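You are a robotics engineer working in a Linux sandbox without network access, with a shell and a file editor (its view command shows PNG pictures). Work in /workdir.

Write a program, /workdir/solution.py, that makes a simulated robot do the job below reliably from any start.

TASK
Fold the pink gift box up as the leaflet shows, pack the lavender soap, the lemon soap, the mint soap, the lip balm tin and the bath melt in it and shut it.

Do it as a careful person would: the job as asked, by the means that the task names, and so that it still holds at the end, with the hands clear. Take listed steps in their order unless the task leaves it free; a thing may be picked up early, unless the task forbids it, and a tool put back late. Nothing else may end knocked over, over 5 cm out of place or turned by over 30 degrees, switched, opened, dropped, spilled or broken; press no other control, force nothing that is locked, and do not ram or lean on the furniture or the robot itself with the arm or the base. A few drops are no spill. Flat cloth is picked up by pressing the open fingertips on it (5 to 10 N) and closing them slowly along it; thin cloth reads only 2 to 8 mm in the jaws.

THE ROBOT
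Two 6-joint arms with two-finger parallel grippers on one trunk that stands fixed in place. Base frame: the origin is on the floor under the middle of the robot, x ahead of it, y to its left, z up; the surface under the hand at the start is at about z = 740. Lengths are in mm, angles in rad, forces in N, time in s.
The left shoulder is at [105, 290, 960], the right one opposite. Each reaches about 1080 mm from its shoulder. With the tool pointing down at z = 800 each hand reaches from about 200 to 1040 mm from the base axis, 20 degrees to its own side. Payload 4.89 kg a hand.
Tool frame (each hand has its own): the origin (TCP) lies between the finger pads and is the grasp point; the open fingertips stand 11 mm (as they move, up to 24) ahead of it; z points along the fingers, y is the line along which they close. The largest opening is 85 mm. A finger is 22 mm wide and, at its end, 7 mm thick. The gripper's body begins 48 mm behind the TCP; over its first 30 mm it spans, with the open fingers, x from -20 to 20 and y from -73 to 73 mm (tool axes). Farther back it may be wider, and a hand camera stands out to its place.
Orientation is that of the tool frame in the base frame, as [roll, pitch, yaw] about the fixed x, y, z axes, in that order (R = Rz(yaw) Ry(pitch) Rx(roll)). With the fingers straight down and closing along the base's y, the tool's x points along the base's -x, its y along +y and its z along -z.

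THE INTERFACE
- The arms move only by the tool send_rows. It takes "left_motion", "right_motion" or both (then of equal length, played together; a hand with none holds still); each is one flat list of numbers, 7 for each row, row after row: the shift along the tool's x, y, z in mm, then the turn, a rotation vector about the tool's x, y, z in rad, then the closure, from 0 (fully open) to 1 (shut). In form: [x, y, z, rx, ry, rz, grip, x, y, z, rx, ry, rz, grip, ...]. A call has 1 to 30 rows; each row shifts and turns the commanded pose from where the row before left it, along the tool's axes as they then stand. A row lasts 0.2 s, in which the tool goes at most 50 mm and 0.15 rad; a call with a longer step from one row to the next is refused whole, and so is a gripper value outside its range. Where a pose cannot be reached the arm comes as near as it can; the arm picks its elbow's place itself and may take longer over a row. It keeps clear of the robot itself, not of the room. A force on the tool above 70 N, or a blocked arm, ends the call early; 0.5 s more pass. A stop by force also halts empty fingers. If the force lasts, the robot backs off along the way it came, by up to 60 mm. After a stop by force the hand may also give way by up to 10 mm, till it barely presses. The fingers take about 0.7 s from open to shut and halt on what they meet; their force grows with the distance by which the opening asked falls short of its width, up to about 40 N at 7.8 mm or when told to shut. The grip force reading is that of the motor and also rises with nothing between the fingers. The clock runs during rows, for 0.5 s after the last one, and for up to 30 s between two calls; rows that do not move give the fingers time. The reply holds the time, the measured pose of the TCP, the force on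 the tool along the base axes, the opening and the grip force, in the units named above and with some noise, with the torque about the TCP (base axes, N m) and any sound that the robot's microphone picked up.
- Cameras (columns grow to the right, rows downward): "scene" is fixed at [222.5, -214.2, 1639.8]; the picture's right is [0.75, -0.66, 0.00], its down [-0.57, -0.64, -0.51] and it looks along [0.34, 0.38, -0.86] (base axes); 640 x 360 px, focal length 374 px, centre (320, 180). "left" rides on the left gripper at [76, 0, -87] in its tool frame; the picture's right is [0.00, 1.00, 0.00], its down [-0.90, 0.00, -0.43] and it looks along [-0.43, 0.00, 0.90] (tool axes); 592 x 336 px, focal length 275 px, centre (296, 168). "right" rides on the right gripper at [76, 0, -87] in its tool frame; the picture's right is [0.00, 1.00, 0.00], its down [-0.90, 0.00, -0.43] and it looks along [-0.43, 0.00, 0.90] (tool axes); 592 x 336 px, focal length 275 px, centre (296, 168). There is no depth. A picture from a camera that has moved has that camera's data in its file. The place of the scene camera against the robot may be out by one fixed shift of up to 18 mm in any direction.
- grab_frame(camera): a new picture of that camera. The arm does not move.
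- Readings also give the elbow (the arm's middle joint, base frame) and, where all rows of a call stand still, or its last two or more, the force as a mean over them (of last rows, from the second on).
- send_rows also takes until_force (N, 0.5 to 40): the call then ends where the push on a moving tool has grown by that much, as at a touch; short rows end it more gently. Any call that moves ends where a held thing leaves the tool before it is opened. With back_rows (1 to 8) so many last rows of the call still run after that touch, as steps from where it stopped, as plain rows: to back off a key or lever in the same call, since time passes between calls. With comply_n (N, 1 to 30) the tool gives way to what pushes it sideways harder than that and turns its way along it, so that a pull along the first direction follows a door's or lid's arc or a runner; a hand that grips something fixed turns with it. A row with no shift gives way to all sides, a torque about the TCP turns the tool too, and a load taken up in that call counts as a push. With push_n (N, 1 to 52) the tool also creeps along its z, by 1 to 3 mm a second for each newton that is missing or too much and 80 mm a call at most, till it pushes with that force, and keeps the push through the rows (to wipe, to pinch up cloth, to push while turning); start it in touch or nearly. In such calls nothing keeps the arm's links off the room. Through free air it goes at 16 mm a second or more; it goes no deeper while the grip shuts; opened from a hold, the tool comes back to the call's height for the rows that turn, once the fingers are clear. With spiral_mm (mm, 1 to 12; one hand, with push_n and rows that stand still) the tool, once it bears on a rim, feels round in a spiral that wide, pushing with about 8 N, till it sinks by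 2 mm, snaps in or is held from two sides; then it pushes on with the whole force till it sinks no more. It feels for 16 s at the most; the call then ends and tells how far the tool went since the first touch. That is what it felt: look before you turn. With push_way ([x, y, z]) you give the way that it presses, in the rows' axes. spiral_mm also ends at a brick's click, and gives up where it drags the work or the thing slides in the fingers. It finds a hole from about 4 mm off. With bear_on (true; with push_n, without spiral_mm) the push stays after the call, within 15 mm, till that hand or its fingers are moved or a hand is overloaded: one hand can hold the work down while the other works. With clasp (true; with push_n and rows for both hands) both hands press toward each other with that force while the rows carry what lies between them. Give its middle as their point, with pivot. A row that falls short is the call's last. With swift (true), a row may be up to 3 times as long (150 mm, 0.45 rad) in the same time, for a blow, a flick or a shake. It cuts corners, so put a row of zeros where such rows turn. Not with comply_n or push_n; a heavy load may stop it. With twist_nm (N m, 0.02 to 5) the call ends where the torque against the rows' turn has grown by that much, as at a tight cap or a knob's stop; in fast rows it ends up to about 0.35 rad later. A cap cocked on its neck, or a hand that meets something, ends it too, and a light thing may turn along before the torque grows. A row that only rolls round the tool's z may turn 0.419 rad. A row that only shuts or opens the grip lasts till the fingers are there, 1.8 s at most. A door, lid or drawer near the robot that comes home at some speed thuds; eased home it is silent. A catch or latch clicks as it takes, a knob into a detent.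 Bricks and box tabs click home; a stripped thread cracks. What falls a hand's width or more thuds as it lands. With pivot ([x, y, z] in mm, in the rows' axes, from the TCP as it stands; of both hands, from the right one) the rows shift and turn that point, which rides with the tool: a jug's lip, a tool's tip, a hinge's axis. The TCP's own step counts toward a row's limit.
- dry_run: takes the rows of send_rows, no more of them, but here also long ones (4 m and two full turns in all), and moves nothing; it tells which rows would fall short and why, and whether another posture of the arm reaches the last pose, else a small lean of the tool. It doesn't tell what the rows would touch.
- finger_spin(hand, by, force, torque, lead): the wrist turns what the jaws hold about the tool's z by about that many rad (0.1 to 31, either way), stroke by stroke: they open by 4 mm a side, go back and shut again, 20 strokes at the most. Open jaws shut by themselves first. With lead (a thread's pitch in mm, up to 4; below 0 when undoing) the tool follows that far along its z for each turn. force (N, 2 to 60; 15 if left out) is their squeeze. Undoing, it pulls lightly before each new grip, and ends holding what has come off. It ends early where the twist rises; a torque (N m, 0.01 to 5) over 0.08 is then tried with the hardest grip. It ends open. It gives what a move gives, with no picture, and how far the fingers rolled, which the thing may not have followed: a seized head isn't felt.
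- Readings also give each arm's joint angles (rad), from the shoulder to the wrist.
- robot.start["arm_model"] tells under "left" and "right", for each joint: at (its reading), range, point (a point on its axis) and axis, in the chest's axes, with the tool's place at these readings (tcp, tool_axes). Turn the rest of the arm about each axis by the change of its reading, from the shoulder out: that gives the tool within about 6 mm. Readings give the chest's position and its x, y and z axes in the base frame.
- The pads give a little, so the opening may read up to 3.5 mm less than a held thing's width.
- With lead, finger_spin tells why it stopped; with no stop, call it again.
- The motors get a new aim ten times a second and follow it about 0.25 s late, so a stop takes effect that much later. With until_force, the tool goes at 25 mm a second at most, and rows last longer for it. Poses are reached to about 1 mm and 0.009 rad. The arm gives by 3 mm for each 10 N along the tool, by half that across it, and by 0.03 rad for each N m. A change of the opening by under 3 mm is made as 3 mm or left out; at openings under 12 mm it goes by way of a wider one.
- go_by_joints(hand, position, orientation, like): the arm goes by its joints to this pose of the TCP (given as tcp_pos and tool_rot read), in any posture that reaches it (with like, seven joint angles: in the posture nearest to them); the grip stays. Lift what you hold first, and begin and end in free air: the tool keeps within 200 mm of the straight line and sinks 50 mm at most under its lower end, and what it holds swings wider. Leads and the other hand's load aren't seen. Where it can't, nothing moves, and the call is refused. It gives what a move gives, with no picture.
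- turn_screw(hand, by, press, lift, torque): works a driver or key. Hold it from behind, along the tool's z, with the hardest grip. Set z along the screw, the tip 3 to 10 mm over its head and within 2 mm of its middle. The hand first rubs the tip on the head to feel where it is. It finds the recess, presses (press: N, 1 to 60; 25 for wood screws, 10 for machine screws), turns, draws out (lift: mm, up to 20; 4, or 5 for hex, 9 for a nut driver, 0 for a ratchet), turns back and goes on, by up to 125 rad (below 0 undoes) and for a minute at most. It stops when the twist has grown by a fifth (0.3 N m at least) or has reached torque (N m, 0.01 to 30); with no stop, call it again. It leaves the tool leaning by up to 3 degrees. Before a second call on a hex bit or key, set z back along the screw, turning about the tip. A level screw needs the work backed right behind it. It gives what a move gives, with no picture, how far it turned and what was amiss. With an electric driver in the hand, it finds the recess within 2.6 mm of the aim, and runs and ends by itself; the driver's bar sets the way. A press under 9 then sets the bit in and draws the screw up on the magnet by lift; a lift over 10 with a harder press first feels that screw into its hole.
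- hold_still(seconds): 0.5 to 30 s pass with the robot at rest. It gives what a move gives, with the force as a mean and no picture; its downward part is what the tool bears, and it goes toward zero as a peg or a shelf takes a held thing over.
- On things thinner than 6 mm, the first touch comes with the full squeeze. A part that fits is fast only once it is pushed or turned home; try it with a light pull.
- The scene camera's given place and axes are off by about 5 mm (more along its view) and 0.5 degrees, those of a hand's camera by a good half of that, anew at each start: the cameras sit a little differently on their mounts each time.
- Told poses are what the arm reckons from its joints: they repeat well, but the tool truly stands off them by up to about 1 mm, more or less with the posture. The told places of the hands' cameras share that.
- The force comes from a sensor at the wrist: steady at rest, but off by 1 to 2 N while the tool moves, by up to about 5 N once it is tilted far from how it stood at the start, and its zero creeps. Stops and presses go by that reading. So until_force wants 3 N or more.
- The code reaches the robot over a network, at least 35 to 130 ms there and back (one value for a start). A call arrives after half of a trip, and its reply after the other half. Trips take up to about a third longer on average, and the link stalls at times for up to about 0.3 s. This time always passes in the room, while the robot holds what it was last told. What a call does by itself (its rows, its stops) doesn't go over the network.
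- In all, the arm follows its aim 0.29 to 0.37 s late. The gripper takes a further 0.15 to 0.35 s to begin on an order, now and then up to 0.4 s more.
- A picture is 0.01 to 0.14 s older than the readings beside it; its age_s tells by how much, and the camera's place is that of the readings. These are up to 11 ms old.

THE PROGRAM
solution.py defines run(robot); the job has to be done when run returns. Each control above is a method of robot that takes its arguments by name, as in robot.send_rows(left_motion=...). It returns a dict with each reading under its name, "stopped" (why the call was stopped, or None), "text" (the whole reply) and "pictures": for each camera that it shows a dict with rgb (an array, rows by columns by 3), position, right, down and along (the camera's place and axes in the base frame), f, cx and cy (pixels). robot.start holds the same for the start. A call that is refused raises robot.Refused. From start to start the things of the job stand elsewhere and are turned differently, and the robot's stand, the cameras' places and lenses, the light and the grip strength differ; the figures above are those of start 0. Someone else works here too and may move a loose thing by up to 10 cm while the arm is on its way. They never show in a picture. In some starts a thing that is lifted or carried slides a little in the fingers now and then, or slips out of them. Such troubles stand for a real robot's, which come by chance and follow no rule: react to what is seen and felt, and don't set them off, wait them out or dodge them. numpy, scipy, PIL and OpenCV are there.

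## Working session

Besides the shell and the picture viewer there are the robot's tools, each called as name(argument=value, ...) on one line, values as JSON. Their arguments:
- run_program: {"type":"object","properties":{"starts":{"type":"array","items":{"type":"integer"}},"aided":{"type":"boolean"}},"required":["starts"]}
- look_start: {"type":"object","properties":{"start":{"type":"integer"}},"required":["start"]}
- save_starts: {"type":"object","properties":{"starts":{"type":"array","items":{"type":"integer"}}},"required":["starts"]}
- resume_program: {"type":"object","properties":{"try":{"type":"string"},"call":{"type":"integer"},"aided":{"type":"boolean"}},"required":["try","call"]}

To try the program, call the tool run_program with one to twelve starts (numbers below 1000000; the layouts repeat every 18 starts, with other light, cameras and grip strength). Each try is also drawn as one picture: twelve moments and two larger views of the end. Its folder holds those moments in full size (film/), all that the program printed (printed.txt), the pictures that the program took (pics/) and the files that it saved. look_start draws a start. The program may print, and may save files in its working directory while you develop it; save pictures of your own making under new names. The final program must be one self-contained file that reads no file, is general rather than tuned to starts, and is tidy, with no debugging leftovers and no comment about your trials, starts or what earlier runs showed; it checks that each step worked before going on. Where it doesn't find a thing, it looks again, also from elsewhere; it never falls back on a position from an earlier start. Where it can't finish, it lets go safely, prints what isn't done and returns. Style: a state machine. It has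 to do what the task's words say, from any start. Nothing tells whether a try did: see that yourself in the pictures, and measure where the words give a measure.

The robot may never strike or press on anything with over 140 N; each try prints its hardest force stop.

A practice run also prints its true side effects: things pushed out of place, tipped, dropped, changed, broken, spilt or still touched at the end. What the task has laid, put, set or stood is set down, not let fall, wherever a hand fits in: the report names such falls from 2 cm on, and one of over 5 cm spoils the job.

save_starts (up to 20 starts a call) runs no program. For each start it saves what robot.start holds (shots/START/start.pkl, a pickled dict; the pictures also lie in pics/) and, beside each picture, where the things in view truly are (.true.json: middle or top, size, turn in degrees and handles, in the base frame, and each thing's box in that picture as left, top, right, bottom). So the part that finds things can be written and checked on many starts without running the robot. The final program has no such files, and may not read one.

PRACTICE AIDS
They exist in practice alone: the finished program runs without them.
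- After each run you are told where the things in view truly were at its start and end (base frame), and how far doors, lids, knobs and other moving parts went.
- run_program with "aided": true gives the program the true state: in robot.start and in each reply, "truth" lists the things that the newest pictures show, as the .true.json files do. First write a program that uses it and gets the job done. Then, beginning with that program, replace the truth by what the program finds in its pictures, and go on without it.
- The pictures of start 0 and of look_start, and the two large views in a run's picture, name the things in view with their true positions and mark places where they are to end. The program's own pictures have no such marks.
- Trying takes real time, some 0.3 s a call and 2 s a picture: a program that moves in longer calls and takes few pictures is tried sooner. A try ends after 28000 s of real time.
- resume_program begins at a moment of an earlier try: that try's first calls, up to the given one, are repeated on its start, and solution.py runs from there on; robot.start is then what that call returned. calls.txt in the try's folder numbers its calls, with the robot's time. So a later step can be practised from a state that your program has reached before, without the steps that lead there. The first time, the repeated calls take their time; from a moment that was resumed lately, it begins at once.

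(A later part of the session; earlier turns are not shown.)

```bash
cd /workdir && ls && cmp solution.py final_042.py && echo same && wc -l src/*.py && cat build.sh && cat t18.py && cat t16.py
```

```text
build.sh
cfg.py
chk.py
dev.py
dry.jsonl
dry.py
dry2.py
dry3.py
drymap.py
e1.py
e10.py
e11.py
e12.py
e13.py
e14.py
e15.py
e16.py
e2.py
e3.py
e4.py
e5.py
e6.py
e7.py
e8.py
e9.py
ed.py
fake.py
final_042.py
lay.py
lib0.py
lib1.py
lib2.py
lint.py
mkresume.py
mont.py
pics
poses.pkl
rec.py
res.pkl
rooms
runs
shots
solution.py
src
src_031
src_035
src_036
src_038
src_041
st.py
start0
t1.py
t10.py
t11.py
t12.py
t13.py
t14.py
t15.py
t16.py
t17.py
t18.py
t19.py
t2.py
t20.pkl
t20.py
t21.py
t22.py
t3.py
t4.py
t5.py
t6.py
t7.py
t8.out
t8.py
t8s.py
t9.py
v
vis.py
same
  162 src/a_model.py
  283 src/b_sight.py
  174 src/c_move.py
  773 src/d_job.py
 1392 total
#!/bin/bash
# build.sh [extra files]: final source (+ dev hooks) -> solution.py
cat src/a_model.py src/b_sight.py src/c_move.py src/d_job.py "$@" > solution.py
from rec import *
ims=[]
for a in sys.argv[1:]:
    run,c,h=a.split(','); run=glob.glob('runs/'+run.replace('/','_start'))[0]
    v=load(run,int(c),{'l':'left','r':'right'}[h]); im=v.rgb.copy(); cv2.putText(im,a,(3,14),0,.5,(255,255,0),1); ims.append(im)
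save(ims,2)
from rec import *
ims=[]
for a in sys.argv[1:]:
    run,c=a.split(','); run=glob.glob('runs/'+run.replace('/','_start'))[0]; c=int(c)
    v=load(run,c,'right'); im=v.rgb.copy(); im[v.known==0]=(0,255,255)
    cv2.putText(im,a,(3,14),0,.5,(255,0,0),1); ims+=[v.rgb.copy(),im]
save(ims,4,scale=.7)
```

```bash
cd /workdir && cat src/b_sight.py
```

```text
# ---------------------------------------------------------------- seeing

MAP_ORIGIN, MAP_CELL, MAP_SHAPE = vec(150, -600), 3.0, (300, 500)


def blur(image, sigma):
    return cv2.GaussianBlur(image, (0, 0), sigma)


def grow(mask, radius):
    disc = cv2.getStructuringElement(cv2.MORPH_ELLIPSE, (2 * radius + 1, 2 * radius + 1))
    return cv2.dilate(mask.astype(np.uint8), disc) > 0


def gradient(image):
    """The change from one cell to the next, along rows and along columns."""
    return cv2.Sobel(image, cv2.CV_32F, 0, 1) / 8, cv2.Sobel(image, cv2.CV_32F, 1, 0) / 8


def colours(magenta, warmth):
    """Where a picture has the colour of each of the coloured things."""
    return {'lavender soap': (magenta > 0.35) & (warmth < 0.12), 'lemon soap': (magenta < -0.3) & (warmth > 0.65),
            'mint soap': (magenta < -0.3) & (warmth < 0.65), 'bath melt': warmth < -0.4}


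class View:
    """A picture from a hand's camera, with the colour measures that the finders use."""

    def __init__(self, hand, picture, fingers):
        self.hand = hand
        self.origin = np.array(picture['position'], float) - TABLE_Z * UP
        self.axes = np.array([picture[axis] for axis in ('right', 'down', 'along')], float)
        self.focus, self.centre = picture['f'], vec(picture['cx'], picture['cy'])
        rgb = blur(np.asarray(picture['rgb'])[..., :3].astype(np.float32), 0.7)
        red, green, blue = np.log(rgb + 8).transpose(2, 0, 1)
        value = rgb.max(2)
        self.known = (~grow(value < 0.24 * np.percentile(value, 70), 2)).astype(np.float32)
        for corners in fingers:
            seen = (corners - self.origin) @ self.axes.T
            hull = cv2.convexHull(np.int32(self.centre + self.focus * seen[:, :2] / seen[:, 2:]))
            cv2.fillConvexPoly(self.known, hull, 0)
        self.in_sight = (~grow(~grow(self.known, 14), 14)).astype(np.float32)  # small shadows hide nothing
        self.light, self.warmth = green, red - blue
        magenta = red + blue - 2 * green
        plain = magenta[(self.known > 0) & (magenta > -0.35) & (magenta < 0.2)]
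        self.magenta = magenta - (np.median(plain) if plain.size else 0)
        # Glare pales the card, so its edge is set halfway between the colours on either side.
        card, rest = self.level(self.magenta > 0.2, 0.45), self.level(self.magenta < 0.2, 0.0)
        self.pink = np.clip(0.5 + (self.magenta - (card + rest) / 2) / (0.7 * (card - rest)), 0, 1)

    def level(self, mask, usual):
        """The mean magenta of the mask's inside near each pixel."""
        weight = self.known * ~grow(~mask, 2)
        return (blur(weight * np.clip(self.magenta, -0.15, 0.8), 5) + 0.01 * usual) / (blur(weight, 5) + 0.01)


class Sight:
    """Finds the box and the things.  `state` holds the box's pose and shape, and for each camera
    how it sits on its mount: a shift along and a turn about its three axes."""

    POSE = ('x', 'y', 'yaw')
    MOUNTS = tuple((hand, index) for hand in HANDS for index in range(6))

    def __init__(self):
        self.state = dict.fromkeys((*self.POSE, *PANELS, 'tipped', *self.MOUNTS), 0.0)

    def frame(self):
        return Frame(*(self.state[key] for key in self.POSE))

    def camera(self, view, state=None):
        mount = vec(*((state or self.state)[view.hand, index] for index in range(6)))
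        return view.origin + mount[:3] @ view.axes, rotation(mount[3:], 1) @ view.axes

    def project(self, view, points, state=None):
        origin, axes = self.camera(view, state)
        seen = (points - origin) @ axes.T
        return view.centre - 0.5 + view.focus * seen[..., :2] / np.maximum(seen[..., 2:], 20)

    def from_above(self, view, image, height, origin=MAP_ORIGIN, cell=MAP_CELL, shape=MAP_SHAPE):
        """`image` laid on a level plane, rows running along x and columns along y."""
        x, y = np.indices(shape) * cell + origin[:, None, None]
        pixels = self.project(view, np.dstack([x, y, np.full(shape, height)])).astype(np.float32)
        return cv2.remap(image, pixels[..., 0], pixels[..., 1], cv2.INTER_LINEAR)

    # The box: its model is drawn as a camera would see it and matched with the pink pixels.

    def draw(self, view, state, parts, fine=3):
        frame = Frame(*(state[key] for key in self.POSE))
        eye = frame.inward(self.camera(view, state)[0])
        parts = [part for part in parts if (eye - part[0][0]) @ part[1] > 0]
        pixels = self.project(view, frame.outward(np.vstack([part[0] for part in parts])), state)
        pixels = np.round(((pixels + 0.5) * fine - 0.5) * 16).astype(np.int32)
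        canvas = np.zeros(np.array(view.pink.shape) * fine, np.uint8)
        for polygon, part in zip(np.split(pixels, np.cumsum([len(part[0]) for part in parts])), parts):
            cv2.fillPoly(canvas, [polygon], 255 * part[2], shift=4)
        return cv2.resize(canvas, view.pink.shape[::-1], interpolation=cv2.INTER_AREA) / np.float32(255)

    def misfit(self, views, state, sigma):
        parts, thin = fold_up(state), max(1, int(sigma))
        return np.concatenate([
            blur((self.draw(view, state, parts) - view.pink) * view.known, sigma)[::thin, ::thin].ravel()
            for view in views]) * thin * sigma ** 0.5 / 4

    def refine(self, views, keys, sigmas):
        """Gauss-Newton steps on these parts of the state, one for each blur."""
        def scale(key):
            if key in self.MOUNTS:
                return (1.0, 3.0) if key[1] < 3 else (0.15, 0.3)
            return {'x': (1, 100), 'y': (1, 100), 'yaw': (0.3, 30)}.get(key, (1.0, 8.0))

        steps, spreads = np.array([scale(key) for key in keys], float).T
        start = vec(*(self.state[key] for key in keys))
        for sigma in sigmas:
            now = vec(*(self.state[key] for key in keys))
            misfit = self.misfit(views, self.state, sigma)
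            slopes = np.array([
                (self.misfit(views, {**self.state, key: self.state[key] + step}, sigma) - misfit) / step
                for key, step in zip(keys, steps * max(0.5, sigma / 3))], np.float32)
            now -= np.linalg.solve(slopes @ slopes.T + np.diag(spreads ** -2),
                                   slopes @ misfit + (now - start) / spreads ** 2)
            self.state.update(zip(keys, now))

    def choose(self, views, shapes):
        """Take on that one of these partial shapes which fits best."""
        costs = [np.square(self.misfit(views, {**self.state, **shape}, 1.5)).sum() for shape in shapes]
        self.state.update(shapes[int(np.argmin(costs))])

    def agreement(self, views):
        """How well the model's outline lies on the pink one: 1 at best, 0 by chance."""
        parts, right, count = [part for part in fold_up(self.state) if part[2]], 0, 0
        for view in views:
            inside = self.draw(view, self.state, parts) > 0.5
            band = grow(inside, 6) & grow(~inside, 6) & (view.known > 0)
            right += (inside == (view.pink > 0.5))[band].sum()
            count += band.sum()
        return 2 * right / count - 1 if count > 1500 else 0.0

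    def search(self, views, choices=()):
        """Look for the box's ground plan all over the table.  True where it is found."""
        faces = [part[0] for part in fold_up(self.state) if part[2]]
        seen = sum(self.from_above(view, (view.pink - 0.5) * view.known, CARD) for view in views)
        seen = cv2.copyMakeBorder(np.clip(seen, -0.5, 0.5), *[115] * 4, cv2.BORDER_CONSTANT)
        best = -np.inf
        for yaw in range(-225, 135, 4):
            plan = np.zeros((231, 231), np.uint8)
            for face in faces:
                cells = (face @ rotation(UP, yaw).T)[:, 1::-1] / MAP_CELL + 115
                cv2.fillPoly(plan, [np.round(cells).astype(np.int32)], 1)
            scores = cv2.matchTemplate(seen, 2 * plan.astype(np.float32) - grow(plan, 8), cv2.TM_CCORR)
            if scores.max() > best:
                best = scores.max()
                x, y = MAP_ORIGIN + MAP_CELL * np.array(np.unravel_index(scores.argmax(), scores.shape))
                self.state.update(x=x, y=y, yaw=yaw)
        return self.track(views, choices)

    def track(self, views, choices=()):
        """Fit the box's pose, and its shape among each of `choices`.  True where it fits."""
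        loose = [key for key in PANELS if any(key in shapes[0] for shapes in choices)]
        self.refine(views, self.POSE, (8, 5, 3, 2))
        for shapes in choices:
            self.choose(views, shapes)
        self.refine(views, (*self.POSE, *loose), (3, 2, 1, 1))
        return self.agreement(views) > 0.45

    def calibrate(self, views):
        """Fit the cameras' mounts to views of the box from several sides."""
        self.refine(views, self.POSE + self.MOUNTS, (5, 3, 2, 1, 1, 1))
        return self.agreement(views) > 0.7

    def room(self, views):
        """A map of the distance from anything on the table that is not pink."""
        edges = np.zeros(MAP_SHAPE, bool)
        for view in views:
            sharp = (np.hypot(*gradient(view.warmth)) > 0.055) & ~grow((view.pink > 0.5) | (view.known == 0), 4)
            _, labels, stats, _ = cv2.connectedComponentsWithStats(sharp.astype(np.uint8))
            sharp &= (stats[:, cv2.CC_STAT_AREA] > 60)[labels]
            edges |= self.from_above(view, sharp.astype(np.float32), 8.0) > 0.5
        edges[:int((325 - MAP_ORIGIN[0]) / MAP_CELL)] = False  # the table's own front edge
        return cv2.distanceTransform((~edges).astype(np.uint8), cv2.DIST_L2, 5) * MAP_CELL

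    # The things.

    def find(self, view, thing, near, radius):
        """A Sighting of the thing within `radius` of `near`, or None."""
        origin, shape = vec(*near[:2]) - radius - 40, (int(2 * radius) + 80,) * 2

        def above(image):
            return self.from_above(view, image, THING_TOP, origin, 1.0, shape)

        found = self.find_round(view, thing, above, origin) if thing.length == thing.width else None
        found = found or self.find_coloured(view, thing, above, origin)
        return found if found and np.abs(found.middle - near[:2]).max() < radius else None

    def find_coloured(self, view, thing, above, origin):
        """A patch of the thing's colour that is in plain sight and has its size, lying flat or on edge."""
        colour = colours(above(view.magenta), above(view.warmth)).get(thing.name, False) & (above(view.known) > 0.5)
        colour = cv2.morphologyEx(colour.astype(np.uint8), cv2.MORPH_OPEN, np.ones((5, 5)))
        in_sight = cv2.erode(above(view.in_sight), np.ones((5, 5)), borderValue=0)
        eye, yaws = self.camera(view)[0], np.arange(0, 180, 1.0)
        along, across = np.array([cos(yaws), sin(yaws)]), np.array([-sin(yaws), cos(yaws)])
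        best, found = 0.45, None
        for contour in cv2.findContours(colour, cv2.RETR_EXTERNAL, cv2.CHAIN_APPROX_NONE)[0]:
            cells = contour[:, 0, ::-1]
            if len(cells) < 80 or in_sight[tuple(cells.T)].mean() < 0.85:
                continue
            for tall, wide in ((THICKNESS, thing.width), (thing.width, THICKNESS)):
                # The blob takes in the side that faces the camera; the upper face is what remains
                # when the blob's corners are shifted by as much as the foot seems to be.
                blob = eye[:2] + (origin + cells - eye[:2]) * (eye[2] - THING_FOOT - tall) / (eye[2] - THING_TOP)
                foot = (eye[:2] - (blob.max(0) + blob.min(0)) / 2) * (tall - 3) / (eye[2] - THING_FOOT)
                length, width = (np.ptp(blob @ axis, axis=0) - abs(foot @ axis) for axis in (along, across))
                i = int(np.argmin(np.where(length >= width, length * width, np.inf)))
                error = abs(length[i] / thing.length - 1) + abs(width[i] - wide) / thing.width + 0.12 * (tall > wide)
                if error < best:
                    axes = np.array([along[:, i], across[:, i]])
                    spans = blob @ axes.T
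                    best, found = error, Sighting((spans.max(0) + spans.min(0)) / 2 @ axes - foot / 2, yaws[i], tall)
        return found

    @staticmethod
    def find_round(view, thing, above, origin):
        """A white label with a darker rim all round, which is blue on the bath melt; or the tin's bare foot."""
        dx, dy = (change * (above(view.known) > 0.99) for change in gradient(above(view.light)))
        x, y = np.indices((51, 51), np.float32) - 25

        def ring(radius):
            weights = np.exp(-0.5 * (np.hypot(x, y) - radius) ** 2)
            return weights / weights.sum()

        def edge(angle, nearest, farthest, sense):
            """For each middle, how surely the picture has such an edge on this spoke, between these radii."""
            c, s = np.float32((cos(angle), sin(angle)))
            spoke = (abs(y * c - x * s) < 0.7) & (x * c + y * s > nearest) & (x * c + y * s < farthest)
            sureness = np.clip((sense(dx * c + dy * s) - abs(dy * c - dx * s)) / 0.05, 0, 1)
            return cv2.dilate(sureness, spoke.astype(np.uint8), borderValue=0)

        grey = abs(cv2.filter2D(above(view.magenta), -1, ring(11))) < 0.2
        bluer = cv2.filter2D(above(view.warmth), -1, ring(11) - ring(20.5)) > 0.1
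        is_melt, label = thing.name == 'bath melt', 0.425 * thing.width
        likely = grey & bluer if is_melt else grey & ~bluer & ~grow(above(view.warmth) < -0.4, 17)
        flat, tilted = (label - 1.2, label + 1.2, np.negative, 0.75), (label - 4, label + 2.5, np.negative, 0.85)
        upside_down = (thing.width / 2 - 2, thing.width / 2 + 1.2, np.abs, 0.8)
        for *circle, enough in (flat, tilted) if is_melt else (flat, tilted, upside_down):
            score = likely * np.mean([edge(angle, *circle) for angle in range(0, 360, 15)], 0)
            if score.max() > enough:
                peak = (score > 0.95 * score.max()) & grow(score == score.max(), 4)
                return Sighting(origin + np.argwhere(peak).mean(0), 0, THICKNESS)
        return None

    def grips(self, view, thing, found):
        """The ways to take the thing or to push it over, each with its drawback."""
        def above(image):
            return self.from_above(view, image, TRAY_RIM, found.middle - 70, 1.0, (141, 141))

        x, y = np.indices((141, 141)) - 70
        ground = np.dstack([found.middle[0] + x, found.middle[1] + y, 0 * x])
        u, v, _ = abs(self.frame().inward(ground)).transpose(2, 0, 1)
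        walls = abs(np.maximum(u - HALF_WIDTH, v - HALF_DEPTH + 2)) < 3
        sightings = {other: self.find(view, other, found.middle, 75) for other in THINGS if other is not thing}
        neighbours = {other: covers(other, seen, ground) for other, seen in sightings.items() if seen}
        clutter = (np.any(list(colours(above(view.magenta), above(view.warmth)).values()), 0)
                   + np.minimum(np.hypot(*gradient(blur(above(view.light), 1))) / 0.08, 1) ** 2)

        ways = [(found.yaw, 0, 3.5)]
        if found.tall == THICKNESS and thing.length == thing.width:
            ways += [(spin, thing.width, 0) for spin in range(0, 180, 10)]
        elif found.tall < HEADROOM:
            across = thing.width if found.tall == THICKNESS else THICKNESS
            ways += [(found.yaw, across, 0), (found.yaw + 90, thing.length, 0.35)]
        for spin, width, drawback in ways:
            lane, beside = abs(x * cos(spin) + y * sin(spin)) < 12, abs(y * cos(spin) - x * sin(spin)) - width / 2
            on_walls = walls[lane & (beside < (26 if width else 44))].mean()
            drawback += 4 * (on_walls > 0) + 10 * on_walls
            if not width:
                yield Grip(found.middle, spin, width, drawback=drawback)
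            elif not walls[lane & (beside < 8)].any():
                drawback += np.average(clutter, weights=np.clip(23 - beside, 0, 8) * lane * (beside > 5))
                under = {other: mask[lane & (abs(beside - 9) < 4)].mean() for other, mask in neighbours.items()}
                in_the_way = max(under, key=under.get) if any(under.values()) else None
                drawback += bool(in_the_way) + 3 * sum(under.values())
                yield Grip(found.middle, spin, width, drawback=drawback, in_the_way=in_the_way)
```

```bash
cd /workdir && cat src/d_job.py
```

```text
# ---------------------------------------------------------------- choosing where to work

TABLE = Frame()


def along_edges(corners, spacing=12):
    corners = np.asarray(corners, float)[:, :2]
    points = np.vstack([np.linspace(a, b, int(np.linalg.norm(b - a) / spacing) + 1, endpoint=False)
                        for a, b in zip(corners, np.roll(corners, -1, 0))])
    return np.column_stack([points, np.zeros(len(points))])


# What a stage of the work needs, in the box's frame: free ground for the card and the fingers,
# and reach for the outermost places of the left and the right wrist.
Site = namedtuple('Site', 'ground left right')
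LID_OUTLINE = (127, 173), (127, 246), (70, 308)
SITES = SIDES_SITE, FRONT_SITE, LID_SITE, PACKING_SITE = (
    Site(along_edges(mirrored((88, -182), (150, -130), (178, -20), (178, 20), (150, 130), *LID_OUTLINE)),
         [(-140, -100, 0), (-160, 0, 0)], [(60, 110, 0), (0, -200, 0)]),
    Site(along_edges(mirrored((15, -215), (90, -182), (97, -75), (97, 125), *LID_OUTLINE)),
         [(-165, 20, 0), (-110, -60, 0)], [(0, -290, 0), (0, 30, 0)]),
    Site(along_edges(mirrored((97, -80), (97, 125), (163, 190), (163, 220), *LID_OUTLINE[1:], (15, 345))),
         [(-110, -60, 0), (-90, 390, 0)], [(55, 205, 0), (180, 200, 0)]),
    Site(along_edges(mirrored((110, -95), (110, 125), (90, 240), (20, 320))),
         [(-110, -60, 0), (0, 350, 0)], [(0, -240, 0), (-50, 40, 0)]),
)
WORK_XS, WORK_YS, WORK_YAWS = range(420, 501, 10), range(70, 341, 15), range(-85, -49, 5)
ENOUGH_ROOM = 9


def clearance(room, points):
    cells = np.round((points[:, :2] - MAP_ORIGIN) / MAP_CELL).astype(int)
    return room[tuple(np.clip(cells, 0, np.array(MAP_SHAPE) - 1).T)].min()


def margin(arms, room, site, pose):
    """By how much the box at this pose (x, y, yaw) has the room and the reach that the site needs."""
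    frame = Frame(*pose)
    beyond = [max(span[0] - value, value - span[-1]) for value, span in zip(pose, (WORK_XS, WORK_YS, WORK_YAWS))]
    if beyond[0] > 10 or beyond[1] > 10 or beyond[2] > 3:
        return -np.inf
    return min(clearance(room, frame.outward(site.ground)) - ENOUGH_ROOM,
               arms.reach_left('left', frame.outward(site.left)), arms.reach_left('right', frame.outward(site.right)))


def choose_first_side(arms, room, frame):
    """The side of the blank, and the place along it, where both hands have the most room."""
    def merit(choice):
        hand, v = choice
        s = SIGN[hand]
        finger = frame.outward([(s * u, v + beside, 0) for u in (148, 160, 172) for beside in (-12, 12)])
        reach = min(0, arms.reach_left(hand, finger), arms.reach_left(OTHER[hand], frame.outward([(-s * 160, v, 0)])))
        crossed = hand == 'left' and frame.yaw > -35
        return min(clearance(room, finger), 20) + reach - abs(v) / 20 - 15 * crossed

    return max(((hand, v) for hand in HANDS for v in range(-50, 51, 25)), key=merit)


def choose_slide(arms, room, site, pose, ground_plan):
    """The poses by which the box slides to where it suits this site and, if it can, the later ones."""
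    sites = SITES[[each is site for each in SITES].index(True):]

    def merit(goal):
        now, *later = (margin(arms, room, each, goal) for each in sites)
        return (min(now, 5) + min(now, 30) / 5 + sum(np.clip(value, 0, 4) for value in later)
                - abs(goal[2] + 70) / 10 - np.linalg.norm(goal[:2] - pose[:2]) / 80)

    def leg(start, end):
        count = int(max(np.linalg.norm(end[:2] - start[:2]) / 15, abs(end[2] - start[2]) / 3)) + 1
        return list(np.linspace(start, end, count + 1)[1:])

    def gap(step):
        return clearance(room, Frame(*step).outward(ground_plan))

    present, needed = margin(arms, room, site, pose), min(gap(pose) - MAP_CELL, ENOUGH_ROOM)
    if present >= 0:
        return []
    goals = [vec(x, y, yaw) for x in WORK_XS for y in WORK_YS for yaw in WORK_YAWS]
    goals = [goal for goal in goals if margin(arms, room, site, goal) > present + 3]
    for goal in sorted(goals, key=merit, reverse=True)[:100]:
        for aside in (0, 30, 60, 90):
            middle = (pose + goal) / 2 + vec(0, aside, 0)
            steps = leg(pose, middle) + leg(middle, goal)
            if all(gap(step) >= needed for step in steps):
                return steps
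    return []


# ---------------------------------------------------------------- the box as it is folded

def shapes(panels, *angles):
    return [dict(zip(panels, row)) for row in angles]


def angles_of(panel, *angles):
    return [{panel: angle} for angle in angles]


# The shapes that a step can leave behind; the last of each list is the one that is meant.
EAR_SPLAY = -39  # a side that comes up throws its ears outward
SIDE_SHAPES = {hand: shapes((f'{hand} side', f'{hand} front ear', f'{hand} back ear'), (0, 0, 0), (18, 0, 0),
                            (35, 0, 0), (55, -10, -10), (72, -25, -25), (89, 0, 0), (89, EAR_SPLAY, EAR_SPLAY))
               for hand in HANDS}
FRONT_PANELS = ('front wall', 'wall top', 'inner wall')
FRONT_SHAPES = shapes(FRONT_PANELS, (0, 0, 0), (0, 1, 26), (18, 1, 26), (50, 1, 26), (35, 1, 26))
TUCK_SHAPES = shapes(FRONT_PANELS, (35, 1, 26), (45, 15, 50), (52, 32, 72), (68, 45, 90), (90, 80, 99))
TIPPED_SHAPES = shapes(('back wall', 'tipped'), (0, 0), (20, 0), (39, 0), (20, 1), (30, 1), (48, 1), (39, 1))
LID_SHAPES = shapes(('back wall', 'lid', 'flap'), (39, 0, 63), (55, 5, 63), (54, 30, 63), (50, 45, 63),
                    (85, 65, 65), (90, 77, 65), (90, 83, 90), (90, 91, 90))

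# A fold: the middle of its crease, the way that its panel runs and how far, the push that lifts
# the panel, and how far and how long it is bent so that it stays within `rest` when let go.
Fold = namedtuple('Fold', 'crease way depth push angle seconds rest')
FOLDS = {
    'left side': Fold((-HALF_WIDTH, 0), 180, WALL, 28, 170, 4, 78),
    'right side': Fold((HALF_WIDTH, 0), 0, WALL, 28, 170, 4, 78),
    'left wing': Fold((-WING_CREASE, 205), 180, WING_DEPTH, 32, 180, 3, 88),
    'right wing': Fold((WING_CREASE, 205), 0, WING_DEPTH, 32, 180, 3, 88),
    'flap': Fold((0, FLAP_CREASE), 90, FLAP_DEPTH, 32, 125, 2, 48),
}
LIFTED = 14  # from this angle on a fingertip gets under a panel


def along_panels(end, *links, off=CARD / 2):
    """A point `off` the outer face of a row of panels, each (angle, length), at this end of the base."""
    def way(angle):
        return vec(0, SIGN[end] * cos(angle), sin(angle))

    angles = np.cumsum([angle for angle, _ in links])
    return (vec(0, SIGN[end] * HALF_DEPTH, CARD / 2) + off * way(angles[-1] - 90)
            + sum(length * way(angle) for angle, (_, length) in zip(angles, links)))


def front_point(front, top, inner, along, off=CARD / 2):
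    return along_panels('front', (front, WALL), (top, WALL_TOP), (inner, along), off=off)


def lid_point(back, lid, along):
    return along_panels('back', (back, WALL), (lid, along))


def flap_point(lid, flap, along):
    return along_panels('back', (90, WALL), (lid, LID_LENGTH), (flap, along))


def tipped(point, angle):
    """Where a point of the box's tray goes when the tray is tipped about its back crease."""
    crease = vec(0, HALF_DEPTH, CARD / 2)
    return crease + rotation((-1, 0, 0), angle) @ (vec(*point) - crease)


# ---------------------------------------------------------------- the job

class State(Enum):
    SURVEY = 'finding the blank'
    FIRST_SIDE = 'raising the first side'
    SECOND_SIDE = 'raising the second side'
    EARS = 'folding the ears in'
    FRONT_WALL = 'raising the front wall'
    TUCK = 'tucking the inner wall in'
    BACK_WALL = 'folding the back wall'
    LID_PARTS = "folding the lid's wings and flap"
    LOWER = 'standing the box on its base'
    PACK = 'packing the things'
    SHUT = 'shutting the lid'
    DONE = 'done'


ATTEMPTS, PACKING_ATTEMPTS = 8, 20
PARKING = {'left': (420, 600, 250), 'right': (420, -300, 250)}
BOX_OUTLOOKS = (((520, 300), (500, -130)), ((430, 480), (420, 60)), ((600, 130), (560, -330)))
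THING_OUTLOOKS = ((400, -160), (570, -160), (400, 90), (420, -390), (570, 90), (420, 280))
GRIP_POINT = (0, 0, 21)  # the fingers' end when they hold a thing
REAR_FINGERTIP = (0, 42.5, 11)  # the inner edge of one finger's end when the hand is open
GRIP_HEIGHT, OVER_THINGS, OVER_WALLS = 10, 47, 78
GRIP_LEANS = (0, -15, 15, -25, 25)  # close to its shoulder the hand only comes down aslant


class Job:
    """The state machine.  Each state starts from a fresh look at the box, does what is still to be
    done, looks whether it worked, and returns the next state or raises a Setback."""

    def __init__(self, robot):
        self.robot, self.arms, self.sight = robot, Arms(robot), Sight()
        self.shape = self.sight.state
        self.choices = []  # the lists of shapes among which the next look decides
        self.room = self.first_hand = self.in_hand = None
        self.order, self.put_off, self.failed_grips = list(THINGS), set(), []
        self.packed = {}  # the place of each thing that is in the box
        self.state = State.SURVEY

    def run(self):
        setbacks, recovering = Counter(), False
        while self.state is not State.DONE:
            try:
                if recovering:
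                    self.let_go()
                    if self.state is not State.SURVEY:
                        self.look()
                self.state, recovering = getattr(self, self.state.name.lower())(), False
            except (Setback, self.robot.Refused) as setback:
                print(f'Setback while {self.state.value}: {setback}.')
                setbacks[self.state] += 1
                recovering = True
                if setbacks[self.state] == (PACKING_ATTEMPTS if self.state is State.PACK else ATTEMPTS):
                    return self.give_up()
        print('The box is folded, packed and shut.')

    def give_up(self):
        with suppress(Setback, self.robot.Refused):
            self.let_go()
        states = list(State)
        print('Not done: ' + '; '.join(left.value for left in states[states.index(self.state):-1]) + '.')
        missing = [thing.name for thing in THINGS if thing not in self.packed]
        print('Not packed: ' + (', '.join(missing) or 'nothing') + '.')

    def let_go(self):
        """Put down what is held and draw both hands back from the work."""
        for hand in HANDS:
            self.arms.accept_pose(hand)
        if self.in_hand and self.is_holding():
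            self.put_back()
        self.in_hand = None
        ways = [self.way(hand).grip(min(self.arms.width(hand) + 10, FULL_OPENING)) for hand in HANDS]
        for way in ways:
            if way.end()[2] < 200:
                way.to(way.end() - 50 * way.frame.axes.T @ way.aims[-1].axes[:, 2], step=25)
        self.arms.play(*(way.up_to(200) for way in ways), slack=40)
        for hand in HANDS:
            self.arms.accept_pose(hand)

    # Looking.

    def way(self, hand, point=TIP, frame=None):
        return Way(self.arms, hand, frame or self.sight.frame(), point)

    def where(self, hand, point=TIP):
        position, axes = self.arms.pose(hand)
        return self.sight.frame().inward(position + axes @ point)

    def force(self, hand):
        return self.arms.force(hand) @ self.sight.frame().axes

    def park(self, hand):
        self.way(hand, frame=TABLE).up_to(200).to(PARKING[hand], 180, UPRIGHT).go()

    def views_from(self, *ways):
        """Move there, let the hands come to rest, and take a picture with each."""
        self.arms.play(*(way.wait(0.4) for way in ways))
        for way in ways:
            if np.linalg.norm(self.arms.pose(way.hand)[0] - way.aims[-1].position) > 2:
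                self.arms.accept_pose(way.hand)
        return [self.arms.view(way.hand) for way in ways]

    def views_of_box(self):
        """Both hands stand back, high over the box's sides, and look at it."""
        box = self.sight.frame()
        middle = box.outward((0, 150 if self.shape['tipped'] else 30, 0))
        yaw = np.clip(box.yaw, WORK_YAWS[0], WORK_YAWS[-1])
        reach = middle[:2] + 110 * heading(yaw)[:2] - self.arms.shoulder['right']
        frame = Frame(*(middle[:2] - reach * max(0, 1 - 830 / np.linalg.norm(reach))), yaw)
        return self.views_from(*(
            self.way(hand, frame=frame).up_to(100).to((SIGN[hand] * 110, 0, 220), 90 - 90 * SIGN[hand], UPRIGHT)
            .to(opening=FULL_OPENING) for hand in HANDS))

    def search_for_box(self):
        for places in BOX_OUTLOOKS:
            views = self.views_from(*(
                self.way(hand, frame=TABLE).up_to(220).to((*place, 330), 180, (15, 0), FULL_OPENING)
                for hand, place in zip(HANDS, places)))
            if self.sight.search(views, self.choices):
                return views
        raise Setback('the box is nowhere to be seen')

    def look(self):
        """Bring the box's pose and shape up to date."""
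        views = self.views_of_box()
        if not self.sight.track(views, self.choices):
            self.search_for_box()
            views = self.views_of_box()
            require(self.sight.track(views, self.choices), 'the box does not look as it should')
        return views

    def expect(self, *choices):
        self.choices = choices
        for options in choices:
            self.shape.update(options[-1])

    # Working the card.

    def hold(self, hand, u, v, way, force=45, lean=30, above=80):
        """Press the card on the table with shut fingers, the hand leaning toward `way`."""
        path = self.way(hand, HEEL).to((u, v, above), way, lean * heading(way), 0)
        path.through((u, v, z) for z in (6, 4, 2, 0, 3 - force / 5, 3 - force / 3)).wait().go()
        missing = force * UP - self.force(hand)
        self.way(hand, HEEL).to(vec(u, v, 3 - force / 3) - missing / STIFFNESS).go()
        require(self.force(hand)[2] > force / 2 and self.where(hand, HEEL)[2] < 8, 'the card is not held down')

    def toward_lid(self):
        """The heading nearest to the lid's that the left wrist reaches with ease."""
        return max(110, 28 - self.shape['yaw'])

    def pry(self, hand, crease, way, depth, push, point=TOE, top=50, ramp=0):
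        """Lift a flat panel: a fingertip pushes its edge toward the crease and takes it up by friction.

        The push builds up over the first `ramp` degrees.  Returns the crease as it was felt.
        """
        out = heading(way)
        self.way(hand, point).to(crease + (depth + 8) * out + 4 * UP).wait(0.4).go()
        if self.force(hand)[2] < 4:
            self.arms.accept_pose(hand)  # takes out the arm's own error of height
        self.way(hand, point).to(crease + (depth + 7) * out - 0.8 * UP).go()
        height, load = self.where(hand, point)[2], self.force(hand)[2]
        require(height < 1.5 or load < 4, 'the finger came down on something')
        grazing = (min((load - 2) / STIFFNESS[2], 1.4) - 0.8 if load > 2 else -0.8 - max(0, height)) * UP
        for beyond in (3, 6):
            self.way(hand, point).to(crease + (depth - beyond) * out + grazing, step=2).wait().go()
< truncated lines 318-495 >
... for opening, height in ((33, 26), (22, 18), (13, 20)):
            path = self.way('right', (0, 0, 23))
            path.to((u, opening / 2 - 78.5, height), lean=UPRIGHT, opening=opening, step=4).wait(0.4).go()
        require(self.arms.width('right') < 26, 'the inner wall has not rolled over')

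    def press_tabs_home(self, u):
        """While the right hand keeps the wall together, the left presses on its ridge until both tabs click."""
        self.arms.clicks = 0
        self.way('left', HEEL).up_to(90).to((-45, -20, 90), 145, 35 * heading(145)).to((-45, -73, 75)).go()
        for v, opening in ((-73, 8), (-75, 4), (-73, 11)):
            self.way('right', (0, 0, 23)).to((u, -73.3, 22), opening=opening).wait(0.8).go()
            self.way('left', HEEL).to((-45, v, 58), step=6).go()
            for height in range(50, 29, -4):
                self.way('left', HEEL).to((-45, v, height), step=2).go()
                if self.arms.clicks > 1 or self.force('left')[2] > 54:
                    break
            self.way('left', HEEL).up_to(75).go()
            if self.arms.clicks > 1:
                break
        self.way('left', HEEL).to((-100, -20, 100)).go()
        self.way('right').grip(21).up_to(90).go()

    def back_wall(self):
        """With the lid held down, tip the whole tray over the back wall's crease."""
        if self.shape['back wall'] < 25:
            self.slide_to(LID_SITE)
            self.expect(TIPPED_SHAPES)
            self.hold('right', 40, 190, 0, lean=35, above=120)
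            grip = self.pinch_side('left', -10, (0, -10))

            def swing(angles):
                path = self.way('left')
                for angle in angles:
                    path.to(tipped(grip, angle), lean=(0, angle * 8 / 9 - 10))
                return path

            swing(range(10, 51, 10)).wait().go(carrying=True)
            swing(range(60, 91, 10)).wait(4.6).go(carrying=True)
            swing((80, 70, 60, 52)).grip(30).go()
            self.way('left').to(tipped(grip + 45 * UP, 52)).go()
            self.look()
        require(self.shape['back wall'] >= 25, 'the back wall has sprung back flat')
        return State.LID_PARTS

    def lid_parts(self):
        for name, hand in (('left wing', 'left'), ('flap', 'left'), ('right wing', 'right')):
            angle, rest = self.shape[name], FOLDS[name].rest
            if angle < rest:
                self.expect(angles_of(name, 0, 18, 35, 50, 80, 63 if name == 'flap' else 97),
                            shapes(('tipped',), (0,), (1,)))
                if hand == 'left':
                    self.hold('right', 40, 190, 0, lean=35, above=120)
                else:
                    self.hold('left', -25, 195, 180, above=120)
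                self.fold(hand, name, angle)
                self.look()
                require(self.shape[name] >= rest, f'the {name} does not stand')
        return State.LOWER

    def lower(self):
        """Press the tray down by its front wall; the lid comes up behind it."""
        if self.shape['tipped']:
            self.expect(shapes(('tipped',), (1,), (0,)))
            ridge, angle = vec(45, -73, 52), self.shape['back wall'] + 10
            path = self.way('right', HEEL).to((45, -10, 200), 360, (35, 0), 0)
            path.through(tipped(ridge, a) for a in (*np.arange(angle, 8, -4.5), 6, 3, 1.5, 0))
            path.to(ridge - 2 * UP).wait().go()
            self.way('right', HEEL).to(ridge + 20 * UP, step=10).go()
            self.look()
        require(not self.shape['tipped'], 'the box still rests on its lid')
        return State.PACK

    # Packing.

    def pack(self):
        """Pack the next thing; but first one that keeps the fingers from it."""
        if not self.packed:
            self.slide_to(PACKING_SITE)
        thing = next((thing for thing in self.order if thing not in self.packed), None)
        if thing is None:
            self.look()
            return State.SHUT
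        self.park('left')
        place = next(place for place in thing.places if place not in self.packed.values())
        grip = self.locate(thing, place)
        if grip.in_the_way not in (None, *self.packed) and (thing, grip.in_the_way) not in self.put_off:
            self.put_off.add((thing, grip.in_the_way))
            self.order.insert(0, grip.in_the_way)
            return State.PACK
        self.failed_grips.append(grip)
        if not grip.width:
            self.push_over(grip)
            raise Setback(f'the {thing.name} did not lie flat and had to be pushed over')
        self.pick(thing, grip)
        if grip.width > thing.width:
            self.put(SPARE_PLACE)
            raise Setback(f'the {thing.name} lay too close to something and had to be moved first')
        self.put(place)
        self.failed_grips = []
        self.check_contents({**self.packed, thing: place})
        return State.PACK

    def check_contents(self, places):
        """Things count as packed where they lie in their places and leave room for the lid's wings."""
        path = self.way('right').up_to(130).to((0, 5, 150), 270, UPRIGHT).to(opening=FULL_OPENING)
        view, = self.views_from(path)
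        require(self.sight.track([view]), 'the box has been moved')
        box, self.packed = self.sight.frame(), {}
        for thing, place in places.items():
            found = self.sight.find(view, thing, box.outward((*place.middle, 0)), 9)
            if found and found.tall < HEADROOM:
                if abs(box.inward((*found.middle, 0))[0]) + thing.length / 2 < BETWEEN_WINGS / 2:
                    self.packed[thing] = place
        require(self.packed == places, 'a thing is not in its place')

    def locate(self, thing, place):
        """Find the thing, come to stand over it, and return the grip for it."""
        glimpses = []
        for outlook in THING_OUTLOOKS:
            path = self.way('right', frame=TABLE).up_to(150).to((*outlook, 260), 180, (20, 0), FULL_OPENING)
            view, = self.views_from(path)
            found = self.sight.find(view, thing, vec(*outlook), 300)
            if found:
                glimpses.append((view, found.middle))
            for height, radius in ((150, 110), (100, 40)):
                if found:
                    view, = self.views_from(self.over(self.choose_grip(view, thing, found, place), height))
                    found = self.sight.find(view, thing, found.middle, radius)
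            if found:
                return self.choose_grip(view, thing, found, place)
        if glimpses and thing is self.order[-1]:  # seen from aslant only, it stands on edge and faces the camera
            view, spot = glimpses[len(self.failed_grips) % len(glimpses)]
            x, y = spot - view.origin[:2]
            return self.choose_grip(view, thing, Sighting(spot, np.degrees(np.arctan2(x, -y)), thing.width), place)
        self.order.sort(key=lambda other: other is thing)  # it may turn up when the others are gone
        raise Setback(f'the {thing.name} is nowhere to be seen')

    def over(self, grip, height, opening=None):
        path = self.way('right', GRIP_POINT, TABLE)
        return path.to((*grip.spot, height), grip.spin, grip.lean * heading(grip.spin), opening)

    def choose_grip(self, view, thing, found, place):
        """The best grip in reach, with the least turn on the way to the place.  Failures count against it."""
        def drawback(grip):
            return grip.drawback + 1.5 * sum(
                np.linalg.norm(grip.spot - failed.spot) < 10 and abs(sin(grip.spin - failed.spin)) < 0.45
                for failed in self.failed_grips if failed.width == grip.width)

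        least = np.clip(place.spin + self.sight.frame().yaw - 90, 130, 170)
        for grip in sorted(self.sight.grips(view, thing, found), key=drawback):
            for lean in GRIP_LEANS:
                grip = grip._replace(spin=(grip.spin - least) % 180 + least, lean=lean)
                if self.arms.can_follow(self.over(grip, 80).to((*grip.spot, 0))):
                    return grip
        raise Setback(f'the {thing.name} is out of reach')

    def push_over(self, grip):
        """Sweep across the spot, away from the box's walls and just above whatever lies flat."""
        offset, way = grip.spot - self.sight.frame().origin[:2], heading(grip.spin + 90)[:2]
        u, v, _ = self.sight.frame().inward((*grip.spot, 0))
        if (way @ offset > 0) == (abs(u) < HALF_WIDTH and abs(v) < HALF_DEPTH):
            way = -way
        start = grip._replace(spot=grip.spot - 28 * way)
        self.over(start, OVER_WALLS, 0).wait(0.6).go()
        require(not self.over(start, THING_TOP + 12).go(until_force=8), 'the finger came down on something')
        self.over(grip._replace(spot=grip.spot + 22 * way), THING_TOP + 12).go(until_force=8)

    def pick(self, thing, grip):
        def close_at(height):
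            self.way('right', GRIP_POINT).up_to(height).grip(grip.width - 5).go()
            return self.arms.width('right') - grip.width

        self.over(grip, 70, grip.width + 11).wait(0.4).to((*grip.spot, OVER_THINGS)).go()
        height = GRIP_HEIGHT
        if self.over(grip, height).go(until_force=8):
            # On the tray's rim the fingers are low enough.  Higher up they only get what lies higher, too.
            height = self.where('right', GRIP_POINT)[2] + 2
            height = height if height < THING_TOP - 4 else max(height, THING_TOP + 3)
        excess = close_at(height)
        if excess > 1.3 and height < TRAY_RIM + 2:  # the rim may be between the fingers as well
            self.way('right').grip(grip.width + 11).go()
            excess = close_at(TRAY_RIM + 2)
        require(excess < 6, f'the fingers have closed on more than the {thing.name}')
        self.in_hand = thing, grip
        self.check_grip()

    def is_holding(self):
        return self.arms.width('right') > self.in_hand[1].width - 3.5 and self.arms.reading['right_finger_force'] > 8

    def check_grip(self):
        require(self.is_holding(), f'the {self.in_hand[0].name} is not in the fingers')

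    def put(self, place):
        """Carry the thing low over the table, lift it over the wall only, and set it down."""
        path = self.way('right', GRIP_POINT).up_to(OVER_THINGS)
        (u, v, _), lean = path.end(), self.in_hand[1].lean * heading(place.spin)
        if u > 170 or v > 100:
            path.to((165, np.clip(v, -60, 20), OVER_THINGS), place.spin, lean, step=35)
        path.up_to(OVER_WALLS).to((*place.middle, OVER_WALLS), place.spin, lean, step=35).go(carrying=True)
        self.set_down(self.way('right', GRIP_POINT).to((*place.middle, GRIP_HEIGHT - 1.5)))

    def set_down(self, way):
        name = self.in_hand[0].name
        self.check_grip()
        way.go(until_force=6, carrying=True)
        require(self.where('right', GRIP_POINT)[2] < GRIP_HEIGHT + 15, f'something is in the way of the {name}')
        self.in_hand = None
        self.way('right', GRIP_POINT).grip(self.arms.width('right') + 6).up_to(30).up_to(OVER_WALLS).go()

    def put_back(self):
        """Set the thing in the right hand down where it was taken from."""
        grip = self.in_hand[1]
        self.way('right', GRIP_POINT).up_to(OVER_WALLS).go(carrying=True)
        self.over(grip, OVER_WALLS).go(carrying=True)
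        self.set_down(self.over(grip, GRIP_HEIGHT - 1))

    # Shutting.

    def shut(self):
        back_wall, lid = self.shape['back wall'], self.shape['lid']
        if lid < 85:
            self.expect(LID_SHAPES)
            self.bring_lid_over(back_wall, lid)
            require(any(self.guide_flap_in() for _ in range(3)), 'the flap does not go in')
            for angles in ((82, 85), (87, 89)):
                self.rock_lid(*angles).go()
            self.way('left', REAR_FINGERTIP).to((0, 84, 40)).to((0, 90, 90)).go()
            self.look()
        require(self.shape['lid'] >= 85, 'the lid has not stayed shut')
        return State.DONE

    def bring_lid_over(self, back_wall, lid):
        """The right hand steadies the box; the left hand's front finger swings the lid half shut."""
        knuckle, fingertip = (0, -61, -11), (0, -49.5, 11)
        _, v, z = lid_point(back_wall, 0, LID_LENGTH)
        left = self.way('left', knuckle).to((-150, v + 25, 230), 180, (0, 10), FULL_OPENING)
        left.to((0, v + 25, max(z + 50, 200))).to((0, v + 15, z))
        right = self.way('right', HEEL).to((60, -100, 100), 310, 35 * heading(310), 0).to((30, -73, 60))
        self.arms.play(left, right)
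        self.way('right', HEEL).to((30, -73, 48), step=2).wait().go()
        if lid < 15:
            left = self.way('left', knuckle)
            for share in np.linspace(0, 1, 8):
                left.to(lid_point(back_wall + share * (88 - back_wall), 3, LID_LENGTH), lean=(0, 10 + 25 * share))
            left.wait().go()
            left = self.way('left', fingertip)
            for angle, along in ((14, 116), (22, 108), (30, 100), (38, 94), (46, 91)):
                left.to(lid_point(89, angle, along), lean=(0, 39))
        else:  # a lid that has been bent before gives way more than the back wall, so it is pushed low down
            left = self.way('left', REAR_FINGERTIP).to((0, 190, 30), lean=(0, 48)).to((0, 84, 38), step=8)
        left.wait().go()
        self.way('right', HEEL).to((30, -73, 60)).to((50, -120, 70)).go()
        self.way('left', REAR_FINGERTIP).through([(0, 87, 45), (0, 84, 38)], step=6).go()

    def rock_lid(self, *angles):
        """With one fingertip behind the back wall, the open left hand leans so that the other holds the lid."""
        path = self.way('left', REAR_FINGERTIP)
        for lid in np.array(angles) + 2.5:  # the fingers give a little
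            lean = np.degrees(np.arccos((3.5 * cos(lid) - 14.5 * sin(lid) - 1.5) / FULL_OPENING)) - lid
            path.to((0, 80, 35), lean=(0, lean))
        return path.wait()

    def guide_flap_in(self):
        """The right hand holds the flap in while the lid comes down.  True where it is behind the front wall."""
        self.rock_lid(58, 61).go()
        right = self.way('right', TOE).to((0, -110, 135), 270, (0, -20), 0)
        right.through(flap_point(61, flap, 28) for flap in range(20, 121, 10)).wait().go()
        steps = [(lid, np.interp(lid, (61, 73, 79), (181, 190, 177)) - lid, np.interp(lid, (73, 79), (28, 17)))
                 for lid in np.arange(62, 79.5, 1.0)]
        self.arms.play(self.rock_lid(*(lid for lid, _, _ in steps)),
                       self.way('right', TOE).through(flap_point(*step) for step in steps))
        self.way('right', TOE).to((0, -85, 64)).to((0, -120, 100)).go()
        views = self.views_from(self.way('right').to((70, -110, 130), 360, (10, 0), FULL_OPENING))
        self.sight.choose(views, shapes(('lid', 'flap'), (76, 35), (76, 65), (82, 93)))
        return self.shape['flap'] > 90


def run(robot):
    Job(robot).run()
```

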